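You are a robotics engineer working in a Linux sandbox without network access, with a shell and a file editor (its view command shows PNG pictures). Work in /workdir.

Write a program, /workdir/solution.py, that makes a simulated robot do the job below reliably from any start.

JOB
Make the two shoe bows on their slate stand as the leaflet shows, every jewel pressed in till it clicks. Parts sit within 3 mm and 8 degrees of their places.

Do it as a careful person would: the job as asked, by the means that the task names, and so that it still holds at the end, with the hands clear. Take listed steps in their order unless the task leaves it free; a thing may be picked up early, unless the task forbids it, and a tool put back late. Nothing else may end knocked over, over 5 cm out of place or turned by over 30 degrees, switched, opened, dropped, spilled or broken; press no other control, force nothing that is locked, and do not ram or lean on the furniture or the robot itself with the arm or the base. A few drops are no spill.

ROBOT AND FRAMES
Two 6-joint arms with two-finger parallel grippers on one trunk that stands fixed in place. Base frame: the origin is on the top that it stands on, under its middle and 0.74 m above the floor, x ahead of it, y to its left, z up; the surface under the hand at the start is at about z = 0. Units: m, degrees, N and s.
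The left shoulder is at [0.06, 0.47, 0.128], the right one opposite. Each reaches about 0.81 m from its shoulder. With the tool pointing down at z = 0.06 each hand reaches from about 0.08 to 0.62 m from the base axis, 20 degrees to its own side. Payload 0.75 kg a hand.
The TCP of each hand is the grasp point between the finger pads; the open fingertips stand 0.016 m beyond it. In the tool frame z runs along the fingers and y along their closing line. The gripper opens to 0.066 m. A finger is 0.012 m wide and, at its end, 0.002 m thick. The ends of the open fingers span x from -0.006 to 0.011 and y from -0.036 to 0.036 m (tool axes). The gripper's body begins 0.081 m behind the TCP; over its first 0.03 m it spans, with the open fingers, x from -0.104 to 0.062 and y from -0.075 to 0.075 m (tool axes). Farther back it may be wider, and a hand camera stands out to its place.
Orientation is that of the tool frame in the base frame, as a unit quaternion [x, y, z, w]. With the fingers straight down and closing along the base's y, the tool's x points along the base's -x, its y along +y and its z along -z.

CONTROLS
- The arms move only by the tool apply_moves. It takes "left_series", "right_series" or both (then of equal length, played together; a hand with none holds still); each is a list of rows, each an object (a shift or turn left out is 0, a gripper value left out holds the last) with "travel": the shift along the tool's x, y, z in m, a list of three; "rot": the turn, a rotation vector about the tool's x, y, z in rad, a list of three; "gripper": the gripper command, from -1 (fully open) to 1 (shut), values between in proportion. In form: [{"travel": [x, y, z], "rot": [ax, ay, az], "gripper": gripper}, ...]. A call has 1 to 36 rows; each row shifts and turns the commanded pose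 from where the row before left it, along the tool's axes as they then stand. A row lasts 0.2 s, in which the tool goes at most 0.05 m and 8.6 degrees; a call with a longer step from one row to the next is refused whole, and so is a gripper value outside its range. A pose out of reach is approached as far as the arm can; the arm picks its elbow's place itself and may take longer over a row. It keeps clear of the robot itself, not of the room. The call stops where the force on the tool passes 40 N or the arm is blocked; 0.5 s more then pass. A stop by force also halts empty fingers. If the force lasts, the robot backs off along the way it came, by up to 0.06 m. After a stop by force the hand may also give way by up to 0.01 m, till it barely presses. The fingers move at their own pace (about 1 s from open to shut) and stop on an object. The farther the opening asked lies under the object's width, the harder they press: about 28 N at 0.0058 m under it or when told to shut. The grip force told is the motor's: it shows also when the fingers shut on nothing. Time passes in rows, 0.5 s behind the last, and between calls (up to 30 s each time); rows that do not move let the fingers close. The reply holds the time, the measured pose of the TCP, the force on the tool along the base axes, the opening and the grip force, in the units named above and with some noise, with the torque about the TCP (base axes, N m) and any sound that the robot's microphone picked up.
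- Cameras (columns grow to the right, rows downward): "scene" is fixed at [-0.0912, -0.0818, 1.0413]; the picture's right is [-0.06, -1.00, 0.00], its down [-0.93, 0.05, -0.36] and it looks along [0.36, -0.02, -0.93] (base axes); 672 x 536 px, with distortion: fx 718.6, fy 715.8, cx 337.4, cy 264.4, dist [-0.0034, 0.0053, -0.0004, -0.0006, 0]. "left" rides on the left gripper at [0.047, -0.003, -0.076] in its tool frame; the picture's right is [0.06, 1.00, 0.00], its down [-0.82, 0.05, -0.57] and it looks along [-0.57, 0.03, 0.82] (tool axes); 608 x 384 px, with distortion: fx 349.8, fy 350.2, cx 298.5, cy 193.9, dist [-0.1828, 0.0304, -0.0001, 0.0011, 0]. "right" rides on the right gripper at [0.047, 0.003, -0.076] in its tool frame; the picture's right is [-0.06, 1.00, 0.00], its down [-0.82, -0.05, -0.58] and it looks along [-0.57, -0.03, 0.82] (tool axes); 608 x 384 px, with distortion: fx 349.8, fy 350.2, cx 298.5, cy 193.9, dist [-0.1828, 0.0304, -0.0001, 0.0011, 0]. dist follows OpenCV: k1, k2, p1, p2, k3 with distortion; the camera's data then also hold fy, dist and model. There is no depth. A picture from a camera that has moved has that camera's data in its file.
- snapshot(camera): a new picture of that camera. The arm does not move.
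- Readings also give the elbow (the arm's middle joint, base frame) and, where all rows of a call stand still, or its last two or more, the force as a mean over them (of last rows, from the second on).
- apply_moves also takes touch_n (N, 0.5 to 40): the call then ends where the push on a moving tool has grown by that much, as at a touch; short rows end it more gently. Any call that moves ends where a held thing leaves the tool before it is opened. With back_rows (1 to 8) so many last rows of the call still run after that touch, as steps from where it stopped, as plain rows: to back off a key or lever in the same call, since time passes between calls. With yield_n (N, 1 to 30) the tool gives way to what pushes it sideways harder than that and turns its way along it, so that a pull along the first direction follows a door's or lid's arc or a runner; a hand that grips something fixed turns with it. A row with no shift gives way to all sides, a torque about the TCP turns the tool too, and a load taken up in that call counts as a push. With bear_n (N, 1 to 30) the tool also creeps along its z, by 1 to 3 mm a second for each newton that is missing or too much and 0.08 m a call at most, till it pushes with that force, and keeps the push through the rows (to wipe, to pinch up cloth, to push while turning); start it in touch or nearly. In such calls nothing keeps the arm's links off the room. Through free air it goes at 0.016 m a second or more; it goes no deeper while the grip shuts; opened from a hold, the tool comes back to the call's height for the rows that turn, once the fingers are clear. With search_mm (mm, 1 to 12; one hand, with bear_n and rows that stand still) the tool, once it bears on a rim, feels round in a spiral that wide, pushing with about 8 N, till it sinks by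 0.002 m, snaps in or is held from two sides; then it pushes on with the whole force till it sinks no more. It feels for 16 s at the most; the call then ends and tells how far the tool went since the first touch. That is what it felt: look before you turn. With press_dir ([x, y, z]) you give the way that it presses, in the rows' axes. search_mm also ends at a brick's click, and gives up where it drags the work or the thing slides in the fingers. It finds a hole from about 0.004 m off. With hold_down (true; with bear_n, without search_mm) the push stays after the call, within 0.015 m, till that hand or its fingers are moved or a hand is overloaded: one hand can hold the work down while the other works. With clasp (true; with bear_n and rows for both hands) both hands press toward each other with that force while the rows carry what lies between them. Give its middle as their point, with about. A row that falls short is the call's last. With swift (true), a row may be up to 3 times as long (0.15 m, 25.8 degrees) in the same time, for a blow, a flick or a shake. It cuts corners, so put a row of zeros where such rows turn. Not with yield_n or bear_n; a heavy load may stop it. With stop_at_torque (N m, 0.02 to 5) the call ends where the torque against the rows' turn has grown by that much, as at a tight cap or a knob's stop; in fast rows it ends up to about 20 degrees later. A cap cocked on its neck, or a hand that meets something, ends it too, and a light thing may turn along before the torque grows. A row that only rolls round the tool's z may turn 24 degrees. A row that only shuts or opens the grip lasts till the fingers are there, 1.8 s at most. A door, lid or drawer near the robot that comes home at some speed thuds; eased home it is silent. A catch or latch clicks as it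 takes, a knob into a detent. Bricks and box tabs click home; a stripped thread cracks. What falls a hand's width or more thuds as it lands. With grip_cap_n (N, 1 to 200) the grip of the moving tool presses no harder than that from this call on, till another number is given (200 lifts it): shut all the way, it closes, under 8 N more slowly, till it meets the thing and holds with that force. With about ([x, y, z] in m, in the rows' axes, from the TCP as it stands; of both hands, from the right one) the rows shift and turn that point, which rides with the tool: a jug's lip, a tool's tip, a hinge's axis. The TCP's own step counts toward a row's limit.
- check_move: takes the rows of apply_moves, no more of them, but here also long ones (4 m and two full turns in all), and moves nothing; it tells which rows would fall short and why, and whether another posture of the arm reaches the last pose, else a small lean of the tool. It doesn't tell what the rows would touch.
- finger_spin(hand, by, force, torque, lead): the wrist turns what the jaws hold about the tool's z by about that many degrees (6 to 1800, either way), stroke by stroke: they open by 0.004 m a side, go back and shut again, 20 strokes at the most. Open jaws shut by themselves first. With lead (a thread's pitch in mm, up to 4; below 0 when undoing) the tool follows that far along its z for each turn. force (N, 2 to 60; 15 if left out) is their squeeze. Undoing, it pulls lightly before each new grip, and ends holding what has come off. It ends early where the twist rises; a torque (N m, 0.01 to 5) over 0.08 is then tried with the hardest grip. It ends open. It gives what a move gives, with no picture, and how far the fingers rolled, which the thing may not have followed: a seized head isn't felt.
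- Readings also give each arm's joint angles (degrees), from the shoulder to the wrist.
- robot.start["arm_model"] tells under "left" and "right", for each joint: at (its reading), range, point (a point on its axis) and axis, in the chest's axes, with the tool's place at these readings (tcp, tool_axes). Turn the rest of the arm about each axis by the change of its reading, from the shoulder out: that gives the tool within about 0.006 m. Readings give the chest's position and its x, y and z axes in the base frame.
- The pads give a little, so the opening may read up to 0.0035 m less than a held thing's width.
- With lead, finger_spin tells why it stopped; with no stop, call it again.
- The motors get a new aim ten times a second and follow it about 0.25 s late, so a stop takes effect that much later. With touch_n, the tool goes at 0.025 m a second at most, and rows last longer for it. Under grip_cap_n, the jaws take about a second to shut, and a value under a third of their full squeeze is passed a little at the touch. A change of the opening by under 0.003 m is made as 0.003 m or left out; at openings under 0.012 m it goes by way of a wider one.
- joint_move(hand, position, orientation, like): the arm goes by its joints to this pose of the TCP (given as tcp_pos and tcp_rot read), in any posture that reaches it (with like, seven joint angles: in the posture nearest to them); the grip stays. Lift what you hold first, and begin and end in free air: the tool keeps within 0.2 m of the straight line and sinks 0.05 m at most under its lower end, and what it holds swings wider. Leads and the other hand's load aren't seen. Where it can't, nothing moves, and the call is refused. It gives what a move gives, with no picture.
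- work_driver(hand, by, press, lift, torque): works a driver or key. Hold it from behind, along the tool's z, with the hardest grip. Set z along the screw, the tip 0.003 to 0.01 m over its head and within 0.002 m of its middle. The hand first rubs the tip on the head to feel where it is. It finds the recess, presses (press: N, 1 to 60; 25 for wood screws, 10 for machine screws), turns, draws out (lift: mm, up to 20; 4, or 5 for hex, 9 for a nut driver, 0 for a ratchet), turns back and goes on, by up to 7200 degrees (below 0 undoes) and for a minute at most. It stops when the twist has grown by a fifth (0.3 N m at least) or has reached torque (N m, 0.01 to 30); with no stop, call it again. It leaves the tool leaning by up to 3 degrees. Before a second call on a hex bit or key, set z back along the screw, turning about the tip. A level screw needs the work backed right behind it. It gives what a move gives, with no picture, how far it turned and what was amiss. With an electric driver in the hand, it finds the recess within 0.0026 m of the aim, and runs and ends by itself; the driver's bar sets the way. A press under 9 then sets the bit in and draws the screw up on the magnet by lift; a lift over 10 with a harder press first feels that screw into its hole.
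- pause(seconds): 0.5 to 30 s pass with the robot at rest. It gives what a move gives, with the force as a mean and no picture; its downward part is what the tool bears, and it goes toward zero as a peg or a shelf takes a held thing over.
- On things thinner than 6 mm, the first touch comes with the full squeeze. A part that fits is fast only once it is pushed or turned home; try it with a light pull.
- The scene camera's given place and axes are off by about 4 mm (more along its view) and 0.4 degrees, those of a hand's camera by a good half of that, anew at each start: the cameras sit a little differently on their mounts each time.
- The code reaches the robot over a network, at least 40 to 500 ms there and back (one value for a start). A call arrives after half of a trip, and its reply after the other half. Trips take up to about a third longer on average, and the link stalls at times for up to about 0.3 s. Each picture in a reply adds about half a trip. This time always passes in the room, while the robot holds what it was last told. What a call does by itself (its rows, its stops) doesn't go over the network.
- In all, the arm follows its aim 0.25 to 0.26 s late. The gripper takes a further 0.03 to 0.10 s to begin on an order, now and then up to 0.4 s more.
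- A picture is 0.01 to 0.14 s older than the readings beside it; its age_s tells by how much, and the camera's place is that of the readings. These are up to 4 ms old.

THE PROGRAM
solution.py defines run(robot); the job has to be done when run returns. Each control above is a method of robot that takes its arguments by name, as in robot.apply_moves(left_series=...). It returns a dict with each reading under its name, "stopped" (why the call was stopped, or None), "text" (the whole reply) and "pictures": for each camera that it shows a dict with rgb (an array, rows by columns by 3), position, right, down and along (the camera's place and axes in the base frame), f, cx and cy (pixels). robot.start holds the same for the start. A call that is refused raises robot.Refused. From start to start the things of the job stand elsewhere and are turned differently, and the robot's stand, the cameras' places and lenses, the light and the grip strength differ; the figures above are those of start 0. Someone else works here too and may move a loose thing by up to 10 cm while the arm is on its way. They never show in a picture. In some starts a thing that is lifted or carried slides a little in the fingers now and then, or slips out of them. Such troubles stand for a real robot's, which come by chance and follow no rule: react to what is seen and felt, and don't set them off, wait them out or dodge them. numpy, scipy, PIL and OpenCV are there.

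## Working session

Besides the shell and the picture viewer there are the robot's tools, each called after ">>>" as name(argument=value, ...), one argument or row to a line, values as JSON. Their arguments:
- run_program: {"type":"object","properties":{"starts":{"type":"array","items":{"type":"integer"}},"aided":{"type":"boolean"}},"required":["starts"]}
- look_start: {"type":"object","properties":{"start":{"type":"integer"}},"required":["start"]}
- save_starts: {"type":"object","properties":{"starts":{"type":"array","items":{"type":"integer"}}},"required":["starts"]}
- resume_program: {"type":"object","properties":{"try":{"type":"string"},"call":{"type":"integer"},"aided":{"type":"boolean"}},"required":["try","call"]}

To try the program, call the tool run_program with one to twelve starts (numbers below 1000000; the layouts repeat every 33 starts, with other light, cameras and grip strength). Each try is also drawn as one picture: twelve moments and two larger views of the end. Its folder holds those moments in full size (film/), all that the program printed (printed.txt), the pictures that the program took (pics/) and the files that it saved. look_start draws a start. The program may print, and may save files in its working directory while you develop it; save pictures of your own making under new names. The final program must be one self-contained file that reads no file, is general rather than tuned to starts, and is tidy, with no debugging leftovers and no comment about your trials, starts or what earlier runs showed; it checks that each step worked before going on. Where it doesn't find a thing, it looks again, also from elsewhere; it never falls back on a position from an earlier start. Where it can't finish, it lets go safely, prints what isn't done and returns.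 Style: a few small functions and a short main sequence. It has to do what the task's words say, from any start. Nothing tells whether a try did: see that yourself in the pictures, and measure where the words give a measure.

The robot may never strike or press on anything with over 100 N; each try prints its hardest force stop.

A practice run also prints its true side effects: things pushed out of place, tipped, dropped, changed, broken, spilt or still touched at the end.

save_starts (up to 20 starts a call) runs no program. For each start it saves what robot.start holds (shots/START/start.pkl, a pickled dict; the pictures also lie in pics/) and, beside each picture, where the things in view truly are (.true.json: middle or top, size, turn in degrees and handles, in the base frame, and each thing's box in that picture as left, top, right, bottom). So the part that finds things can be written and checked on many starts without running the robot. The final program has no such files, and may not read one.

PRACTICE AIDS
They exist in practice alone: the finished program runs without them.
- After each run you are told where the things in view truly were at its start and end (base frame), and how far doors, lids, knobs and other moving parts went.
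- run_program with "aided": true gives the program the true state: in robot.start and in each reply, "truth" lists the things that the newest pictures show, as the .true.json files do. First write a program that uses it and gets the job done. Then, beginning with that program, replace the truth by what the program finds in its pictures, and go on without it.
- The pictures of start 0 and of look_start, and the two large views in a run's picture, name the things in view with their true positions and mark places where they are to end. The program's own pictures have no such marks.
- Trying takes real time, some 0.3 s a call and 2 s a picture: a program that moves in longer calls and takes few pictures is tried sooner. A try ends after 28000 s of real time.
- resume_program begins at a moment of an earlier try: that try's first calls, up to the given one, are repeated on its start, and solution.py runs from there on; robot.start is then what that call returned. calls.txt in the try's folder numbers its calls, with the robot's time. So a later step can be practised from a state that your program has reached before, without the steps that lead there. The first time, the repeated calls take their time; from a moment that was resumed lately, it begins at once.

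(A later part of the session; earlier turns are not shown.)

```bash
cd /workdir; cat src/e_motion.py src/f_kinds.py
```

```text
class Arm(Body):
    """Moves one arm in the slate's frame and takes its pictures."""

    OPEN = 66 * MM
    STIFFNESS = np.array([260, 500, 126, 52, 52, 52]) * DEG  # of the joints, N m a degree
    PLAY = np.array([0.25, 1.0, 0.9, 0.4, 0.6, 0.45])  # degrees that a joint loses when it turns back

    def __init__(self, robot, side):
        super().__init__(robot.start, side)
        self.robot, self.snaps, self.lead = robot, 0, np.zeros(6)
        self.load, self.held = None, np.eye(4)  # the part in the fingers, and its pose between them
        self.note(robot.start)
        self.aim = self.read

    def note(self, reading):
        self.read = read_pose(reading, self.side)
        self.width, self.force = reading[self.side + "_width"], np.array(reading[self.side + "_ft_force"])
        self.snaps += any(sound in str(reading.get("heard")) for sound in ("snap", "click"))

    @property
    def here(self):
        return self.tips(self.read)

    def send(self, aims, width=None):
        """Lead the command through poses given as the robot reads them."""
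        for start in range(0, len(aims), 36):
            rows = []
            for aim in aims[start:start + 36]:
                step = difference(inverse(self.aim) @ aim, np.eye(4))
                rows.append({"travel": step[:3].round(4).tolist(), "rot": step[3:].round(3).tolist()})
                if width is not None:
                    rows[-1]["gripper"] = float(np.clip(1 - 2 * width / self.OPEN, -1, 1))
                self.aim = self.aim @ nudge(np.eye(4), rows[-1]["travel"] + rows[-1]["rot"])
            try:
                reading = self.robot.apply_moves(**{self.side + "_series": rows})
            except self.robot.Refused as refusal:
                self.rejoin()
                raise Trouble(f"a move was refused: {refusal}") from refusal
            self.note(reading)
            if reading["stopped"]:
                self.aim = self.read
                raise Trouble(f"the {self.side} arm {reading['stopped']}")
            lag = difference(self.aim, self.read)
            if "out of reach" in reading["text"] or length(lag[:3]) > 0.04 or length(lag[3:]) > 8 * DEG:
                self.rejoin()
                raise Trouble(f"the {self.side} arm fell short")

    def rejoin(self):
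        """Bring the command back to where the hand is, by a small move of the joints."""
        pose = self.link.nearest(raised(self.read, 0.01))
        with suppress(self.robot.Refused):
            self.note(self.robot.joint_move(
                hand=self.side, position=pose[:3, 3].tolist(),
                orientation=Rotation.from_matrix(pose[:3, :3]).as_quat().tolist()))
        self.aim = self.read

    def grip(self, width):
        self.send([self.aim], width)

    def sink(self, depth):
        """Lower the command straight down, or raise it for a depth below zero."""
        count = math.ceil(abs(depth) / (4 * MM) + 1e-6)
        self.send([raised(self.aim, -depth * (k + 1) / count) for k in range(count)])

    def descend(self, depth):
        """Lower the fingertips by this much, unless they meet something first."""
        goal = self.here[2, 3] - depth
        for _ in range(3):
            self.sink(self.here[2, 3] - goal)
            if self.here[2, 3] < goal + 0.8 * MM or self.force[2] > 9:
                break

    def touch(self, depth):
        """Sink till the hand or its load rests on what is thought to lie this far below."""
        free = self.force[2]
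        self.sink(max(depth, MM))
        for _ in range(9):
            height = self.here[2, 3]
            self.sink(1.5 * MM)
            if self.here[2, 3] > height - 0.5 * MM and self.force[2] > free + 3.5:
                return
        raise Trouble("nothing is felt where something should be")

    def press(self, most, depth):
        """Press straight down till something snaps, the force is reached or the depth is made."""
        start, snaps, floor = self.link.angles(self.aim), self.snaps, self.here[2, 3] - depth
        height = lambda angles: (self.link.pose(angles) @ self.TIPS)[2, 3]
        levers = np.array([height(start + turns) - height(start - turns) for turns in np.eye(6)]) / (2 * DEG)
        for force in range(3, 40, 3):
            self.send(self.through([start - force * levers / self.STIFFNESS]))
            if self.snaps > snaps or self.force[2] > most or self.here[2, 3] < floor:
                break
        self.send(self.through([start]))

    def lift(self, height):
        """Rise straight up, taking up the joints' play first."""
        start = self.link.angles(self.aim)
        turns = self.link.angles(self.link.nearest(raised(self.read, height))) - self.link.angles(self.read)
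        play = np.clip(4 * turns, -self.PLAY, self.PLAY) * (turns * self.slack(start) > 0)
        self.send(self.through([start + play + turns * part for part in (0.1, 0.4, 1)]))

    def line(self, start, goal, stride):
        """Poses on a straight way, turning the way round that the wrist allows."""
        goal = self.link.nearest(goal)
        step, ends = difference(goal, start), (self.link.angles(start), self.link.angles(goal))
        wide = abs(ends[1] - ends[0])[3:].max() > 40
        count = max(1, math.ceil(length(step[:3]) / stride), math.ceil(length(step[3:]) / (8 * DEG)))
        for count in range(count, count + 60):
            poses = []
            for part in np.arange(1, count + 1) / count:
                pose = nudge(start, step * part)
                if wide:
                    pose[:3, :3] = self.link.pose(ends[0] + (ends[1] - ends[0]) * part)[:3, :3]
                poses.append(self.link.nearest(pose))
            steps = np.array([difference(b, a) for a, b in zip([start] + poses, poses)])
            if length(steps[:, 3:]).max() < 8.3 * DEG and length(steps[:, :3]).max() < 0.048:
                return poses
        raise Trouble("the arm has no smooth way there")

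    def through(self, postures):
        aims = [self.aim]
        for angles in postures:
            aims += self.line(aims[-1], self.link.pose(angles), 0.04)
        return aims[1:]

    def move(self, *goals, width=None):
        """Take the fingertips through these poses."""
        self.send(self.through(map(self.angles_for, goals)), width)

    def slack(self, angles):
        """Turns of the joints that lift the hand clear of a posture, each beyond its friction."""
        wrists = [self.link.pose(angles + turns) @ shift(z=-self.link.palm)
                  for turns in ((1.3, -2, -3, 0, 0, 0), 0)]
        turns = self.link.angles(shift(*difference(*wrists)[:3]) @ self.link.pose(angles)) - angles
        turns = (turns + 180) % 360 - 180
        return np.where(turns > -0.7, np.maximum(turns, 1.3), np.minimum(turns, -1.3))

    def swoop(self, goal, *before, width=None, gain=1.0):
        """Come down on a pose with every joint turning one known way, so that friction repeats."""
        angles = self.angles_for(goal)
        slack = self.slack(angles)
        descent = [angles + self.lead + slack * part for part in (1, 1, 0.75, 0.5, 0.25, 0.08, 0, 0)]
        self.send(self.through([self.angles_for(pose) for pose in before] + descent), width)
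        lag = self.link.angles(self.aim) - self.link.angles(self.read)
        self.lead = np.clip(self.lead + gain * (lag - self.lead), -6, 6)

    def settle(self, goal, within):
        """Repeat the swoop till the fingertips stand this near to a pose."""
        for tries in range(6):
            miss = difference(goal, self.here)
            if length(miss[:2]) < within * (1 + tries / 4) and abs(miss[2]) < 2 * MM and length(miss[3:]) < DEG:
                break
            self.swoop(goal, raised(self.here, 12 * MM), gain=1 if length(miss[:3]) > 3 * MM else 0.6)

    def picture(self):
        picture = self.robot.snapshot(camera=self.side)["pictures"][self.side]
        view = View(picture, self.width)
        self.read = self.read_at(view)
        return self.place(view)

    def vantage(self, target, distance, yaw, pitch):
        """The pose from which a target shows just beyond the fingertips, so far from them."""
        pose = hand(*target, yaw, pitch)
        return pose @ shift(*unit(self.mount[:3, 3]) * distance)


# ------------------------------------------------------------------ the parts
# A part's frame has its origin in the middle of its foot (or hole) and z up.

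def colour(hue, span, strength):
    """A tone that goes from 0 to 1 where a picture has this hue."""
    def tone(rgb):
        h, s, v = cv2.cvtColor(np.float32(rgb).reshape(1, -1, 3), cv2.COLOR_RGB2HSV)[0].T
        near = np.clip((span - abs((h - hue + 180) % 360 - 180)) / 8 + 0.5, 0, 1)
        return (near * np.clip((s * v / (v + 0.04) - strength) / 0.3 + 0.5, 0, 1)).reshape(rgb.shape[:-1])
    tone.bleeds = True  # the colour ends a little short of a thing's true edge, or beyond it
    return tone


def filled(outline, heights):
    """Points that fill an outline at these heights."""
    grid = np.array(list(product(np.arange(-70, 70.1, 1.4), repeat=2)))
    contour = np.float32(outline)
    grid = grid[[cv2.pointPolygonTest(contour, tuple(point), False) > 0 for point in grid]]
    edge = along(flat(outline), 1.4 * MM)[0][:, :2] / MM
    return np.vstack([flat(np.vstack([grid, edge]), height) for height in heights])


class Plate:
    """A tail or a bow."""

    def __init__(self, name, count, tone, plan, thickness, rings, turns, grips):
        self.name, self.count, self.tone, self.plan = name, count, tone, plan
        self.rings, self.turns, self.grips = rings, turns, grips
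        self.rim = along(flat(plan, BEVEL), 2.5 * MM)
        self.circles = [along(flat(circle(radius)[::way], RING_TOP, x), 3 * MM)
                        for x, inner in rings for radius, way in ((inner, 1), (inner + 2, -1))]
        self.cloud = filled(plan, (0, thickness))
        self.middle, self.waist = self.cloud.mean(0), 4.5 * MM

    def outline(self, eye, view):
        """The plate's rim, where it doesn't show right beside a ring, and the rings' edges."""
        rim = silhouette(self.rim, (BEVEL - 0.3) * MM, eye)
        points = rim[0] + (eye - rim[0]) * (RING_TOP * MM - rim[0][:, 2:]) / (eye[2] - rim[0][:, 2:])
        for x, radius in self.rings:
            clear = length(points[:, :2] / MM - (x, 0)) > radius + 3.5
            points, rim = points[clear], [each[clear] for each in rim]
        edges = [rim] + [silhouette(ring, 0, eye) for ring in self.circles]
        return [(self.tone, *map(np.vstack, zip(*edges)))]


class Jewel:
    """A mirror-bright body under a coloured crown, as a stack of rings."""

    def __init__(self, name, count, tone, girdle, shoulder, table, turns, grips):
        self.name, self.count, self.tone, self.turns, self.grips = name, count, tone, turns, grips
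        self.plan, self.round = girdle, len(girdle) > 4
        self.cloud = np.vstack([filled(girdle, (0, 5, 10)), filled(shoulder, [13.3]), filled(table, [16])])
        self.middle, self.waist = np.array([0, 0, 7 * MM]), 5.5 * MM
        fillet = 1.0 if self.round else 0.3
        rings = np.array([flat(girdle * 0, 0), flat(girdle - fillet * unit(girdle)), flat(girdle, fillet),
                          flat(girdle, 10), flat(shoulder, 13.3), flat(table, 16), flat(table * 0, 16)])
        ahead = np.roll(rings, -1, axis=1)
        areas = np.cross(ahead[:-1] - rings[1:], ahead[1:] - rings[:-1]) / 2
        edges = [(rings[k, i], ahead[k, i], areas[k - 1, i], areas[k, i], k in (1, 3))
                 for k in range(1, 6) for i in range(len(girdle))]
        edges += [(rings[k, i], rings[k + 1, i], areas[k, i - 1], areas[k, i], not self.round)
                  for k in range(2, 5) for i in range(len(girdle))]
        if not self.round:
            socket = flat(oblong(4.4, 6.4))
            edges += [(socket[i - 1], socket[i], -Z, -Z, True) for i in range(4)]
        self.points, self.tangents, *self.sides, self.sharp = map(np.array, zip(*[
            (a + (b - a) * (k + 0.5) / count, (b - a) / count, *rest) for a, b, *rest in edges
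            for count in [math.ceil(length(b - a) / (2.5 * MM))] for k in range(count)]))
        parts = [0.5] if self.round else np.arange(0.1, 1, 0.2)
        belts = 0.55 * rings[3:6] + 0.45 * rings[4:]
        self.spots = np.vstack([belts + (np.roll(belts, -1, axis=1) - belts) * part
                                for part in parts]).reshape(-1, 3)
        self.areas = np.tile(areas[3:].reshape(-1, 3), (len(parts), 1)) / len(parts)
        self.girth, self.area = length(ahead[3] - rings[3]).sum(), areas[3:, :, 2].sum()


def mirrored(half, axis):
    return np.vstack([half, np.multiply(half, axis)[::-1]])


BEVEL, RING_TOP, INNER_RING, OUTER_RING = 8.0, 11.7, 26.0, 50.0
BOW_FOOT, JEWEL_FOOT, RIM_TOP = 31.0, 40.0, 43.0
GOLD_TONE = colour(53, 13, 0.46)
TAIL_PLAN = mirrored([(0.1, -16.2), (17.9, -60.2), (26.3, -47.4), (40, -51.8), (12, 13.2)], (-1, 1))
BOW_PLAN = mirrored(mirrored([(65, 0.1), (66.5, 12), (64.55, 22.8), (58.15, 28.3), (45, 28.25),
                              (27.85, 22.55), (11, 13)], (-1, 1)), (1, -1))
BOW_RINGS = [(side * x, radius) for side in (1, -1) for x, radius in ((INNER_RING, 7.3), (OUTER_RING, 9.8))]
TAIL = Plate("tail", 2, GOLD_TONE, TAIL_PLAN, 9, [], [0],
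             [(side * 19.7, -32.7, side * 22.7 + way, 22.5, 36) for side in (1, -1) for way in (90, -90)])
RED, BLUE = (Plate(name, 1, tone, BOW_PLAN, RING_TOP, BOW_RINGS, [0, 180], [(0, 0, 0, 26, 46)])
             for name, tone in (("red bow", colour(2, 18, 0.42)), ("blue bow", colour(220, 25, 0.44))))
KNOT = Jewel("knot jewel", 2, colour(320, 28, 0.28), oblong(11, 14), oblong(8.8, 11.8), oblong(5.8, 8.8),
             [0, 180], [(0, 0, 0, 28, 44), (0, 0, 90, 22, 38)])
GREEN, YELLOW = (Jewel(name, 4, tone, circle(radius), circle(0.82 * radius), circle(0.52 * radius),
                       range(0, 360, 15), [(0, 0, 0, 2 * radius, 2 * radius + 16)])
                 for name, tone, radius in (("green jewel", colour(140, 40, 0.35), 7),
                                            ("yellow jewel", GOLD_TONE, 9.5)))
KINDS = TAIL, RED, BLUE, KNOT, GREEN, YELLOW


class Part:
    def __init__(self, kind, pose):
        self.kind, self.pose, self.place = kind, pose, None
        self.post = np.zeros(3)  # of a bow on its post: how far off its hole's middle the post stands

    @property
    def middle(self):
        return carry(self.pose, self.kind.middle)

    @property
    def cloud(self):
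        return carry(self.pose, self.kind.cloud)

    def gap(self, spot):
        return length(self.cloud[:, :2] - spot[:2]).min()

    def hide(self, view, margin=3 * MM):
        view.hide(self.cloud, margin)


class Place:
    """Where a part belongs: on a post, or so far along the bow that sits at another place."""

    def __init__(self, kind, side, height, carrier=None, ring=0):
        self.kind, self.carrier, self.height = kind, carrier, height * MM
        self.spot = np.array([POST_X, side * POST_Y - ring, height]) * MM
        self.entry = ((RIM_TOP if ring else POST_TOP) - height) * MM  # where it first meets either
        self.offset = np.array([ring, 0, height - BOW_FOOT]) * MM


def leaflet_steps():
    """The places, step by step as the leaflet shows them, each from right to left."""
    bows = {side: Place(kind, side, BOW_FOOT) for side, kind in ((-1, BLUE), (1, RED))}
    jewels = [[Place(kind, side, JEWEL_FOOT, bows[side], ring) for side in bows for ring in rings]
              for kind, rings in ((KNOT, [0]), (GREEN, [INNER_RING, -INNER_RING]),
                                  (YELLOW, [OUTER_RING, -OUTER_RING]))]
    return [[Place(TAIL, side, SLATE_TOP) for side in bows], list(bows.values()), *jewels]
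```

```bash
cd /workdir; cat src/g_jewels.py src/h_ground.py src/i_find.py src/j_cell.py
```

```text
# ------------------------------------------------------ how a jewel is lying

class Glimpse:
    """A cut-out of a view round a spot, as maps of its edges' directions and of a crown's colour."""

    HALF, PER_METRE = 90, 3000

    def __init__(self, view, spot, kind, blur):
        self.view, self.middle = view, view.project(spot)
        self.zoom = self.PER_METRE * carry(inverse(view.pose), spot)[2] / view.focal
        steps = np.arange(-self.HALF, self.HALF + 1) / self.zoom
        rgb, free = view.sample(np.dstack(np.meshgrid(steps, steps)) + self.middle)
        soft = cv2.GaussianBlur(np.log(rgb + 0.12), (0, 0), max(0.9, 0.8 * self.zoom))
        down, right = np.gradient(soft * max(1, self.zoom), axis=(0, 1))
        xx, xy, yy = (np.mean(a * b, -1) for a, b in ((right, right), (right, down), (down, down)))
        energy = xx + yy + 0.018 ** 2
        tone = kind.tone(rgb)
        crown = tone - (1 - tone) * np.clip((rgb.max(-1) - 0.12) / 0.25, 0, 1)
        maps = np.dstack([(yy - xx) / energy, -2 * xy / energy, crown]) * free[..., None]
        self.maps = cv2.GaussianBlur(np.float32(maps), (0, 0), blur * self.PER_METRE)
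        self.shown = free[60:-60, 60:-60].mean()

    def project(self, points):
        return (self.view.project(points) - self.middle) * self.zoom + self.HALF

    def score(self, kind, pose, shifts, above=-1.0):
        """How well a jewel (above a height) at a pose, and at each shift, explains the cut-out."""
        eye = unit(carry(inverse(pose), self.view.pose[:3, 3]) - kind.middle)
        one, other = (side @ eye > 0 for side in kind.sides)
        shown = ((one != other) | (kind.sharp & one)) & (kind.points[:, 2] > above)
        facing = kind.areas @ eye > 0
        pixels = self.project(carry(pose, np.vstack([kind.points[shown], kind.spots[facing]])))
        ends = self.project(carry(pose, kind.points[shown] + kind.tangents[shown]))
        run = (ends - pixels[:len(ends)]) @ (1, 1j) / (kind.girth * self.PER_METRE)
        doubled = run * run / (abs(run) + 1e-9)
        weights = np.zeros((len(pixels), 3), np.float32)
        weights[:len(run), 0], weights[:len(run), 1] = doubled.real, doubled.imag
        weights[len(run):, 2] = kind.areas[facing] @ eye / kind.area
        moves = self.project(carry(pose, kind.middle) + np.vstack([[0, 0, 0], shifts]))
        grid = np.float32(moves[1:] - moves[0])[:, None] + np.float32(pixels)
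        found = cv2.remap(self.maps, grid, None, cv2.INTER_LINEAR)
        return found.reshape(len(shifts), -1) @ weights.ravel() - 0.12 * abs(run).sum()


def lattice(reach, step, heights=(0,)):
    steps = np.arange(-round(reach / step), round(reach / step) + 1) * step
    return np.array(list(product(steps, steps, heights)))


def lowest(kind, pose):
    return (kind.cloud @ pose[2, :3]).min() + pose[2, 3]


def best_shift(kind, glimpses, pose, shifts, floor):
    scores = sum(glimpse.score(kind, pose, shifts) for glimpse in glimpses)
    scores /= max(0.5, sum(glimpse.shown for glimpse in glimpses))
    scores -= 0.1 * np.maximum(0, (floor - lowest(kind, pose) - shifts[:, 2]) / MM - 1)
    return scores.max(), shift(*shifts[scores.argmax()]) @ pose


def polish(kind, glimpses, pose, axes, rise, floor):
    """Climb to the best pose nearby, turning about these axes by less and less."""
    for angle in (8, 8, 4, 4, 2):
        step = angle / 12 * MM
        shifts = lattice(2 * step, step, (0, step, -step) if rise else (0,))
        for axis in axes or [Z]:
            pivot = shift(*carry(pose, kind.middle))
            turned = [pivot @ turn(axis, way) @ inverse(pivot) @ pose
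                      for way in ((0, angle, -angle) if axes else (0,))]
            score, pose = max((best_shift(kind, glimpses, pose, shifts, floor) for pose in turned), key=first)
    return score, pose


def attitudes(kind, tipped):
    """Ways that a jewel may be turned."""
    for lean in range(0, 181 if tipped else 1, 15):
        for swing in np.linspace(0, 360, max(1, round(24 * math.sin(lean * DEG))), endpoint=False):
            for spin in [0] if kind.round else range(0, 180, 15):
                yield turn(Z, swing) @ turn(Y, lean) @ turn(Z, spin)


def seek_jewel(kind, views, spot, floors, reach, tipped):
    """The score and pose of a jewel that rests on one of the floors near a spot."""
    coarse, fine = ([Glimpse(view, spot, kind, blur * MM) for view in views] for blur in (0.7, 0.3))
    shifts = lattice(reach, 1.5 * MM, floors)
    found = []
    for attitude in attitudes(kind, tipped):
        middle = carry(attitude, kind.middle)
        pose = shift(*spot[:2] - middle[:2], -lowest(kind, attitude)) @ attitude
        found.append(best_shift(kind, coarse, pose, shifts, min(floors)))
    axes = [X, Y] * tipped + [Z] * (tipped or not kind.round)
    found = sorted(found, key=first)[-12 if tipped else -2:]
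    return max((polish(kind, fine, pose, axes, tipped, min(floors)) for _, pose in found), key=first)


# ------------------------------------------------------------- keeping clear

def section(depth, back, front, inner, outer, spacing):
    corners = flat([(back, inner), (front, inner), (front, outer), (back, outer)], -depth)
    return np.vstack([corners, along(corners, spacing * MM)[0]])


FINGER = np.vstack([section(0, -6, 6, 0, 2.5, 3), section(5, -7, 6.5, 0, 4, 3),
                    section(10, -9, 7.5, 0, 6, 3), section(18, -12, 9, 0.5, 9.5, 4),
                    section(30, -16, 11, 1.5, 15, 5), section(48, -22, 20, 3, 24, 8)])
PALM = np.vstack([section(70, -30, 25, -60, 60, 20), section(85, 30, 68, -22, 22, 15),
                  section(97, -107, 59, -75, 75, 18), section(97, -60, 20, -35, 35, 25),
                  section(130, -107, 62, -75, 75, 25), section(216, -55, 55, -55, 55, 30)])


class Ground:
    """A map of the heights that the hands have to stay above."""

    CELL, CORNER, SHAPE = 2 * MM, np.array([-0.42, -0.8]), (450, 800)

    def __init__(self, arms, slate, parts):
        x, y = np.indices(self.SHAPE) * self.CELL + self.CORNER[:, None, None]
        self.height = np.clip((x - LEAFLET_FOOT) * LEAFLET_SLOPE, 0, 0.23) * (abs(y) < LEAFLET_HALF)
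        self.height[abs(y) > 0.47] = 0.118
        trunk = arms[0].foot
        for spot, radius, top in [(trunk[:3, 3], 0.055, 1.0)] + [
                (carry(trunk, arm.link.shoulder), 0.11, 0.2) for arm in arms]:
            self.height[np.hypot(x - spot[0], y - spot[1]) < radius] = top
        self.height, self.grown = np.float32(self.height), {}
        self.add_top(BOARD)
        for top in [SLATE] + PEGS + POSTS:
            self.add_top(carry(slate, top))
        for cloud in (part.cloud for part in parts):
            np.maximum.at(self.height, self.cells(cloud), cloud[:, 2])

    def cells(self, points):
        cells = np.rint((points[:, :2] - self.CORNER) / self.CELL).astype(int)
        return tuple(np.clip(cells, 0, np.subtract(self.SHAPE, 1)).T)

    def add_top(self, corners):
        cv2.fillPoly(self.height, [np.int32(self.cells(corners)[::-1]).T.copy()], corners[0, 2])

    def heights(self, points, margin):
        """The height of whatever lies within a margin (in cells) of the points."""
        if margin not in self.grown:
            disc = cv2.getStructuringElement(cv2.MORPH_ELLIPSE, (2 * margin + 1,) * 2)
            self.grown[margin] = cv2.dilate(self.height, disc)
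        return self.grown[margin][self.cells(points)]

    def above(self, points, margin):
        return (points[:, 2] - self.heights(points, margin)).min()

    def room(self, tips, width, margin):
        """The height left under a hand that is open this wide."""
        fingers = carry(tips, np.vstack(both_fingers(FINGER, width)))
        return min(self.above(fingers, margin), self.above(carry(tips, PALM), max(margin, 4)) - 4 * MM)


# --------------------------------------------------------- finding the parts

class Plan:
    """The views laid flat on the table and blended, without the leaflet and the robot."""

    CELL = 2 * MM

    def __init__(self, views, ground, z):
        x, y = np.meshgrid(np.arange(-0.28, 0.34, self.CELL), np.arange(-0.52, 0.52, self.CELL), indexing="ij")
        self.points, self.layers = np.dstack([x, y, np.full_like(x, z)]), []
        self.open = ground.heights(self.points.reshape(-1, 3), 2).reshape(x.shape) < 0.15
        behind = (x - LEAFLET_FOOT) * LEAFLET_SLOPE - z
        for view in views:
            eye = view.pose[:3, 3]
            before = eye[2] - (eye[0] - LEAFLET_FOOT) * LEAFLET_SLOPE
            crossing = eye[1] + (y - eye[1]) * before / np.maximum(before + behind, 1e-3)
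            printed = (behind > 8 * MM) & (abs(crossing) < LEAFLET_HALF)
            steep = (eye[2] - z) / length(self.points - eye)
            self.layers.append((view, np.float32(view.project(self.points)),
                                np.float32(steep ** 6 / (eye[2] - z) ** 2 * ~printed)))

    def blend(self, tone):
        total, weights = 0, 0.05
        for view, pixels, weight in self.layers:
            rgb, free = view.sample(pixels)
            total, weights = total + tone(rgb) * weight * free, weights + weight * free
        return np.float32(total / weights * self.open)

    def peaks(self, image, least):
        """The spots where an image is brightest, the best first."""
        image = cv2.GaussianBlur(image, (0, 0), 1.7)
        top = (image == maximum_filter(image, 9)) & (image > least)
        return self.points[top][np.argsort(-image[top])]


def oddness(rgb):
    """What stands out from the stage, whose edges run along the rows of a plan."""
    r, g, b = np.moveaxis(np.log(rgb + 0.1), -1, 0)
    bands = [np.uint8(np.clip(128 + 90 * band, 0, 255)) for band in ((r + g + b) / 9, b - r, g - r)]
    return np.minimum(length(np.dstack([band / 90 - median_filter(band, (1, 31)) / 90 for band in bands])), 0.3)


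def nearest_views(views, spot, count):
    """The views that show a spot best."""
    def clearness(view):
        ray = view.pose[:3, 3] - spot
        return view.sample(view.project(spot + flat(circle(8, 8))))[1].mean() ** 2 * ray[2] / (ray @ ray)
    return [view for view in sorted(views, key=clearness)[-count:] if clearness(view) > 0]


def find_plate(kind, plan, views, ground):
    score, row, column, yaw = best_stamp(plan.blend(kind.tone), kind.plan, plan.CELL, (1, 4),
                                         range(0, 360 // len(kind.turns), 6))
    if score < 0.3:
        return None
    pose = shift(*plan.points[row, column, :2]) @ turn(Z, yaw)
    pose = raised(pose, np.percentile(ground.heights(carry(pose, kind.cloud), 0), 60))
    fit = Fit(kind.outline, nearest_views(views, pose[:3, 3], 5), pose, trust(5, 6), (9, 6, 4, 3),
              carry(pose, kind.middle))
    return Part(kind, fit.pose) if fit.share > 0.4 else None


def settled(kind, pose, floors):
    """A jewel's pose, made exactly upright, face down or on its side where it nearly is."""
    lean = tilt(pose)
    rest = 90 * round(lean / 90)
    if abs(lean - rest) > 12:
        return pose
    pivot = shift(*carry(pose, kind.middle))
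    pose = pivot @ turn(unit(np.cross(Z, pose[:3, 2])), rest - lean) @ inverse(pivot) @ pose
    drops = floors - lowest(kind, pose)
    return raised(pose, drops[abs(drops).argmin()].clip(-2 * MM, 2 * MM))


def find_jewel(kinds, views, spot, ground, tipped):
    """The jewel of these kinds that best explains the views of a spot, and its score."""
    floors = np.unique(ground.heights(spot + lattice(9 * MM, 3 * MM), 0).round(3))[:3]
    found = [(*seek_jewel(kind, views, spot, floors, 7.5 * MM, tipped), kind) for kind in kinds]
    score, pose, kind = max(found, key=first)
    return score, Part(kind, settled(kind, pose, floors))


def odd_spots(views, stage):
    """Spots where something small lies, those at the leaflet's foot first."""
    plan = Plan(views, stage, 0.012)
    odd = plan.blend(oddness)
    spots = plan.peaks(odd - median_filter(odd, (21, 1)), 0.04)
    spots = spots[stage.heights(spots, 0) < 0.045][:24]
    return sorted(spots, key=lambda spot: abs(spot[0] - LEAFLET_FOOT) > 0.02)
# ------------------------------------------------- the two arms at their table

TOUR = [((0.13, 0.08), 0.17, 0, -10), ((0.13, 0.30), 0.2, 0, -10), ((-0.07, 0.3), 0.2, 0, -20),
        ((-0.13, 0.12), 0.2, 0, -30), ((-0.04, 0.14), 0.11, 0, -20), ((0.02, 0.08), 0.12, 60, -10),
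        ((0.02, 0.08), 0.11, -90, 10), ((0.21, 0.06), 0.12, -45, 20), ((0.21, 0.19), 0.12, 0, 10)]
CLOSE_UPS = [(0, 20), (-60, 30), (40, 30)]


class Cell:
    """The two arms and what they know of the table."""

    def __init__(self, robot):
        self.arms = [Arm(robot, "right"), Arm(robot, "left")]
        self.slate, self.parts, self.active = np.eye(4), [], self.arms[1]
        for arm in self.arms:
            arm.foot = shift(-0.28, 0.08)

    def ground(self, without=None):
        return Ground(self.arms, self.slate, [part for part in self.parts if part is not without])

    def missing(self):
        return [kind for kind in KINDS if sum(part.kind is kind for part in self.parts) < kind.count]

    def part_at(self, place):
        return next((part for part in self.parts if place and part.place is place), None)

    def goal(self, place):
        pose = level(self.slate @ shift(*place.spot) @ turn(Z, -90))
        if bow := self.part_at(place.carrier):
            pose[:3, 3] = carry(bow.pose, place.offset + bow.post * (place.kind is KNOT))
        return pose

    def nearer_arm(self, spot):
        return self.arms[int(spot[1] > self.arms[0].foot[1, 3])]

    def rest(self, arm):
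        self.travel(arm, arm.foot @ hand(0.25, 0.4 * arm.sign, 0.2), self.ground())

    def use(self, arm):
        """Send the other arm out of the way."""
        if self.active is not arm:
            self.rest(self.active)
        self.active = arm

    def way(self, arm, goal, ground):
        """Two poses, over the hand and over the goal, between which the way is low but clear."""
        def lack(pose):
            room = ground.room(pose, arm.width if arm.load else Arm.OPEN, 5)
            if arm.load:
                room = min(room, ground.above(carry(pose @ arm.held, arm.load.kind.cloud), 5))
            return np.clip(0.02 - room, 0, 0.05)

        ways = []
        for height in np.arange(0.03, 0.21, 0.01):
            ends = [raised(pose, max(0, height - pose[2, 3])) for pose in (arm.here, goal)]
            reads = [arm.link.nearest(arm.link.pose(arm.angles_for(end))) for end in ends]
            lacks = [lack(arm.tips(read)) for read in reads[:1] + arm.line(*reads, 0.01)]
            if not any(lacks):
                return ends
            ways.append((sum(lacks) + height / 10, ends))
        return min(ways, key=first)[1]

    def travel(self, arm, goal, ground):
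        arm.move(*self.way(arm, goal, ground), goal, width=Arm.OPEN)

    def look(self, arm, target, distance, yaw, pitch):
        """A view of a target from the pose nearest to the one asked that the arm can take."""
        ground = self.ground()
        choices = product(range(-180, 180, 15), range(-30, 51, 10), (1, 0.75, 1.3))
        for swing, lean, scale in sorted(choices, key=lambda c: abs(c[0]) / 2 + abs(c[1] - pitch) + 50 * abs(c[2] - 1)):
            pose = arm.vantage(target, distance * scale, yaw + swing, lean)
            if arm.strain(pose) < math.inf and ground.room(pose, Arm.OPEN, 5) > 0.015:
                self.use(arm)
                self.travel(arm, pose, ground)
                return [arm.picture()]
        return []

    def tour(self, arm, swing=0):
        """Views of the arm's half of the table, one by one."""
        for (x, y), distance, yaw, pitch in TOUR:
            yield from self.look(arm, (x, y * arm.sign, 0.02), distance, (yaw + swing) * arm.sign, pitch)

    def orient(self, arm):
        """Take a first view of the stage, and learn from it roughly where the arm stands."""
        for aside in (0.02, 0.12, -0.08):
            for view in self.look(arm, (0, aside * arm.sign, 0.02), 0.2, 0, -10):
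                score, slate = seek_slate(view)
                if score < 0.4:
                    continue
                if arm is self.arms[0]:
                    centre = shift(*-slate[:3, 3])
                    slate = centre @ slate
                    for each in self.arms:
                        each.foot = centre @ each.foot
                if arm.learn(view, slate):
                    return view
        raise Trouble("the slate is not to be seen")

    def calibrate(self):
        """Teach each arm where its fingertips truly are, and give the views taken for it."""
        views = []
        for arm in self.arms:
            own = [self.orient(arm)]
            for view in self.tour(arm):
                own.append(view)
                arm.learn(view)
            arm.fit_mount(own)
            arm.adjust()
            views += map(arm.place, own)
        return views

    def close_ups(self, spot):
        """Three near views of a spot from different sides."""
        arm = self.nearer_arm(spot)
        views = [view for yaw, pitch in CLOSE_UPS for view in self.look(arm, spot, 0.05, yaw * arm.sign, pitch)]
        for part, view in product(self.parts, views):
            if length(part.middle - spot) > 12 * MM:
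                part.hide(view)
        return views

    def find_slate(self, views):
        """Find the slate anew, since it is loose too, and take what stands on it along."""
        views, old = nearest_views(views, self.slate[:3, 3], 8), level(self.slate, 0)
        guesses = [old] + [seek_slate(view)[1] for view in views[-2:]]
        fit = max((Fit(slate_outline, views, guess, trust((8, 8, 0.2), (0.1, 0.1, 3)), (12, 8, 5, 3))
                   for guess in guesses), key=lambda fit: fit.matched)
        self.slate = level(fit.pose, 0) if fit.share > 0.4 else old
        for part in self.parts:
            part.pose = self.slate @ inverse(old) @ part.pose

    def take_stock(self, views):
        """Find all parts that are not in their places yet."""
        def add(part):
            self.parts.append(part)
            for view in views:
                part.hide(view)

        self.find_slate(views)
        placed, self.parts = [part for part in self.parts if part.place], []
        for part in placed:
            add(part)
        stage = self.ground()
        plan, suspects = Plan(views, stage, 0.02), []
        for kind in self.missing():
            if isinstance(kind, Plate):
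                while kind in self.missing() and (part := find_plate(kind, plan, views, self.ground())):
                    add(part)
                continue
            for spot in plan.peaks(plan.blend(kind.tone), 0.25)[:kind.count + 2]:
                if kind in self.missing():
                    score, part = find_jewel([kind], nearest_views(views, spot, 3), spot, self.ground(), False)
                    add(part) if score > 0.8 else suspects.append(spot)
        if self.missing():
            for spot in suspects + odd_spots(views, stage):
                if part := self.find_tipped(views, spot):
                    add(part)

    def find_tipped(self, views, spot):
        """A missing jewel that lies on its side or face near a spot, if there is one."""
        kinds = [kind for kind in self.missing() if isinstance(kind, Jewel)]
        if not kinds or any(part.gap(spot) < 8 * MM for part in self.parts):
            return None
        score, part = find_jewel(kinds, nearest_views(views, spot, 3), spot, self.ground(), True)
        if score < 0.55:
            return None
        score, part = find_jewel(kinds, self.close_ups(part.middle), part.middle, self.ground(), True)
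        return part if score > 0.7 else None
```

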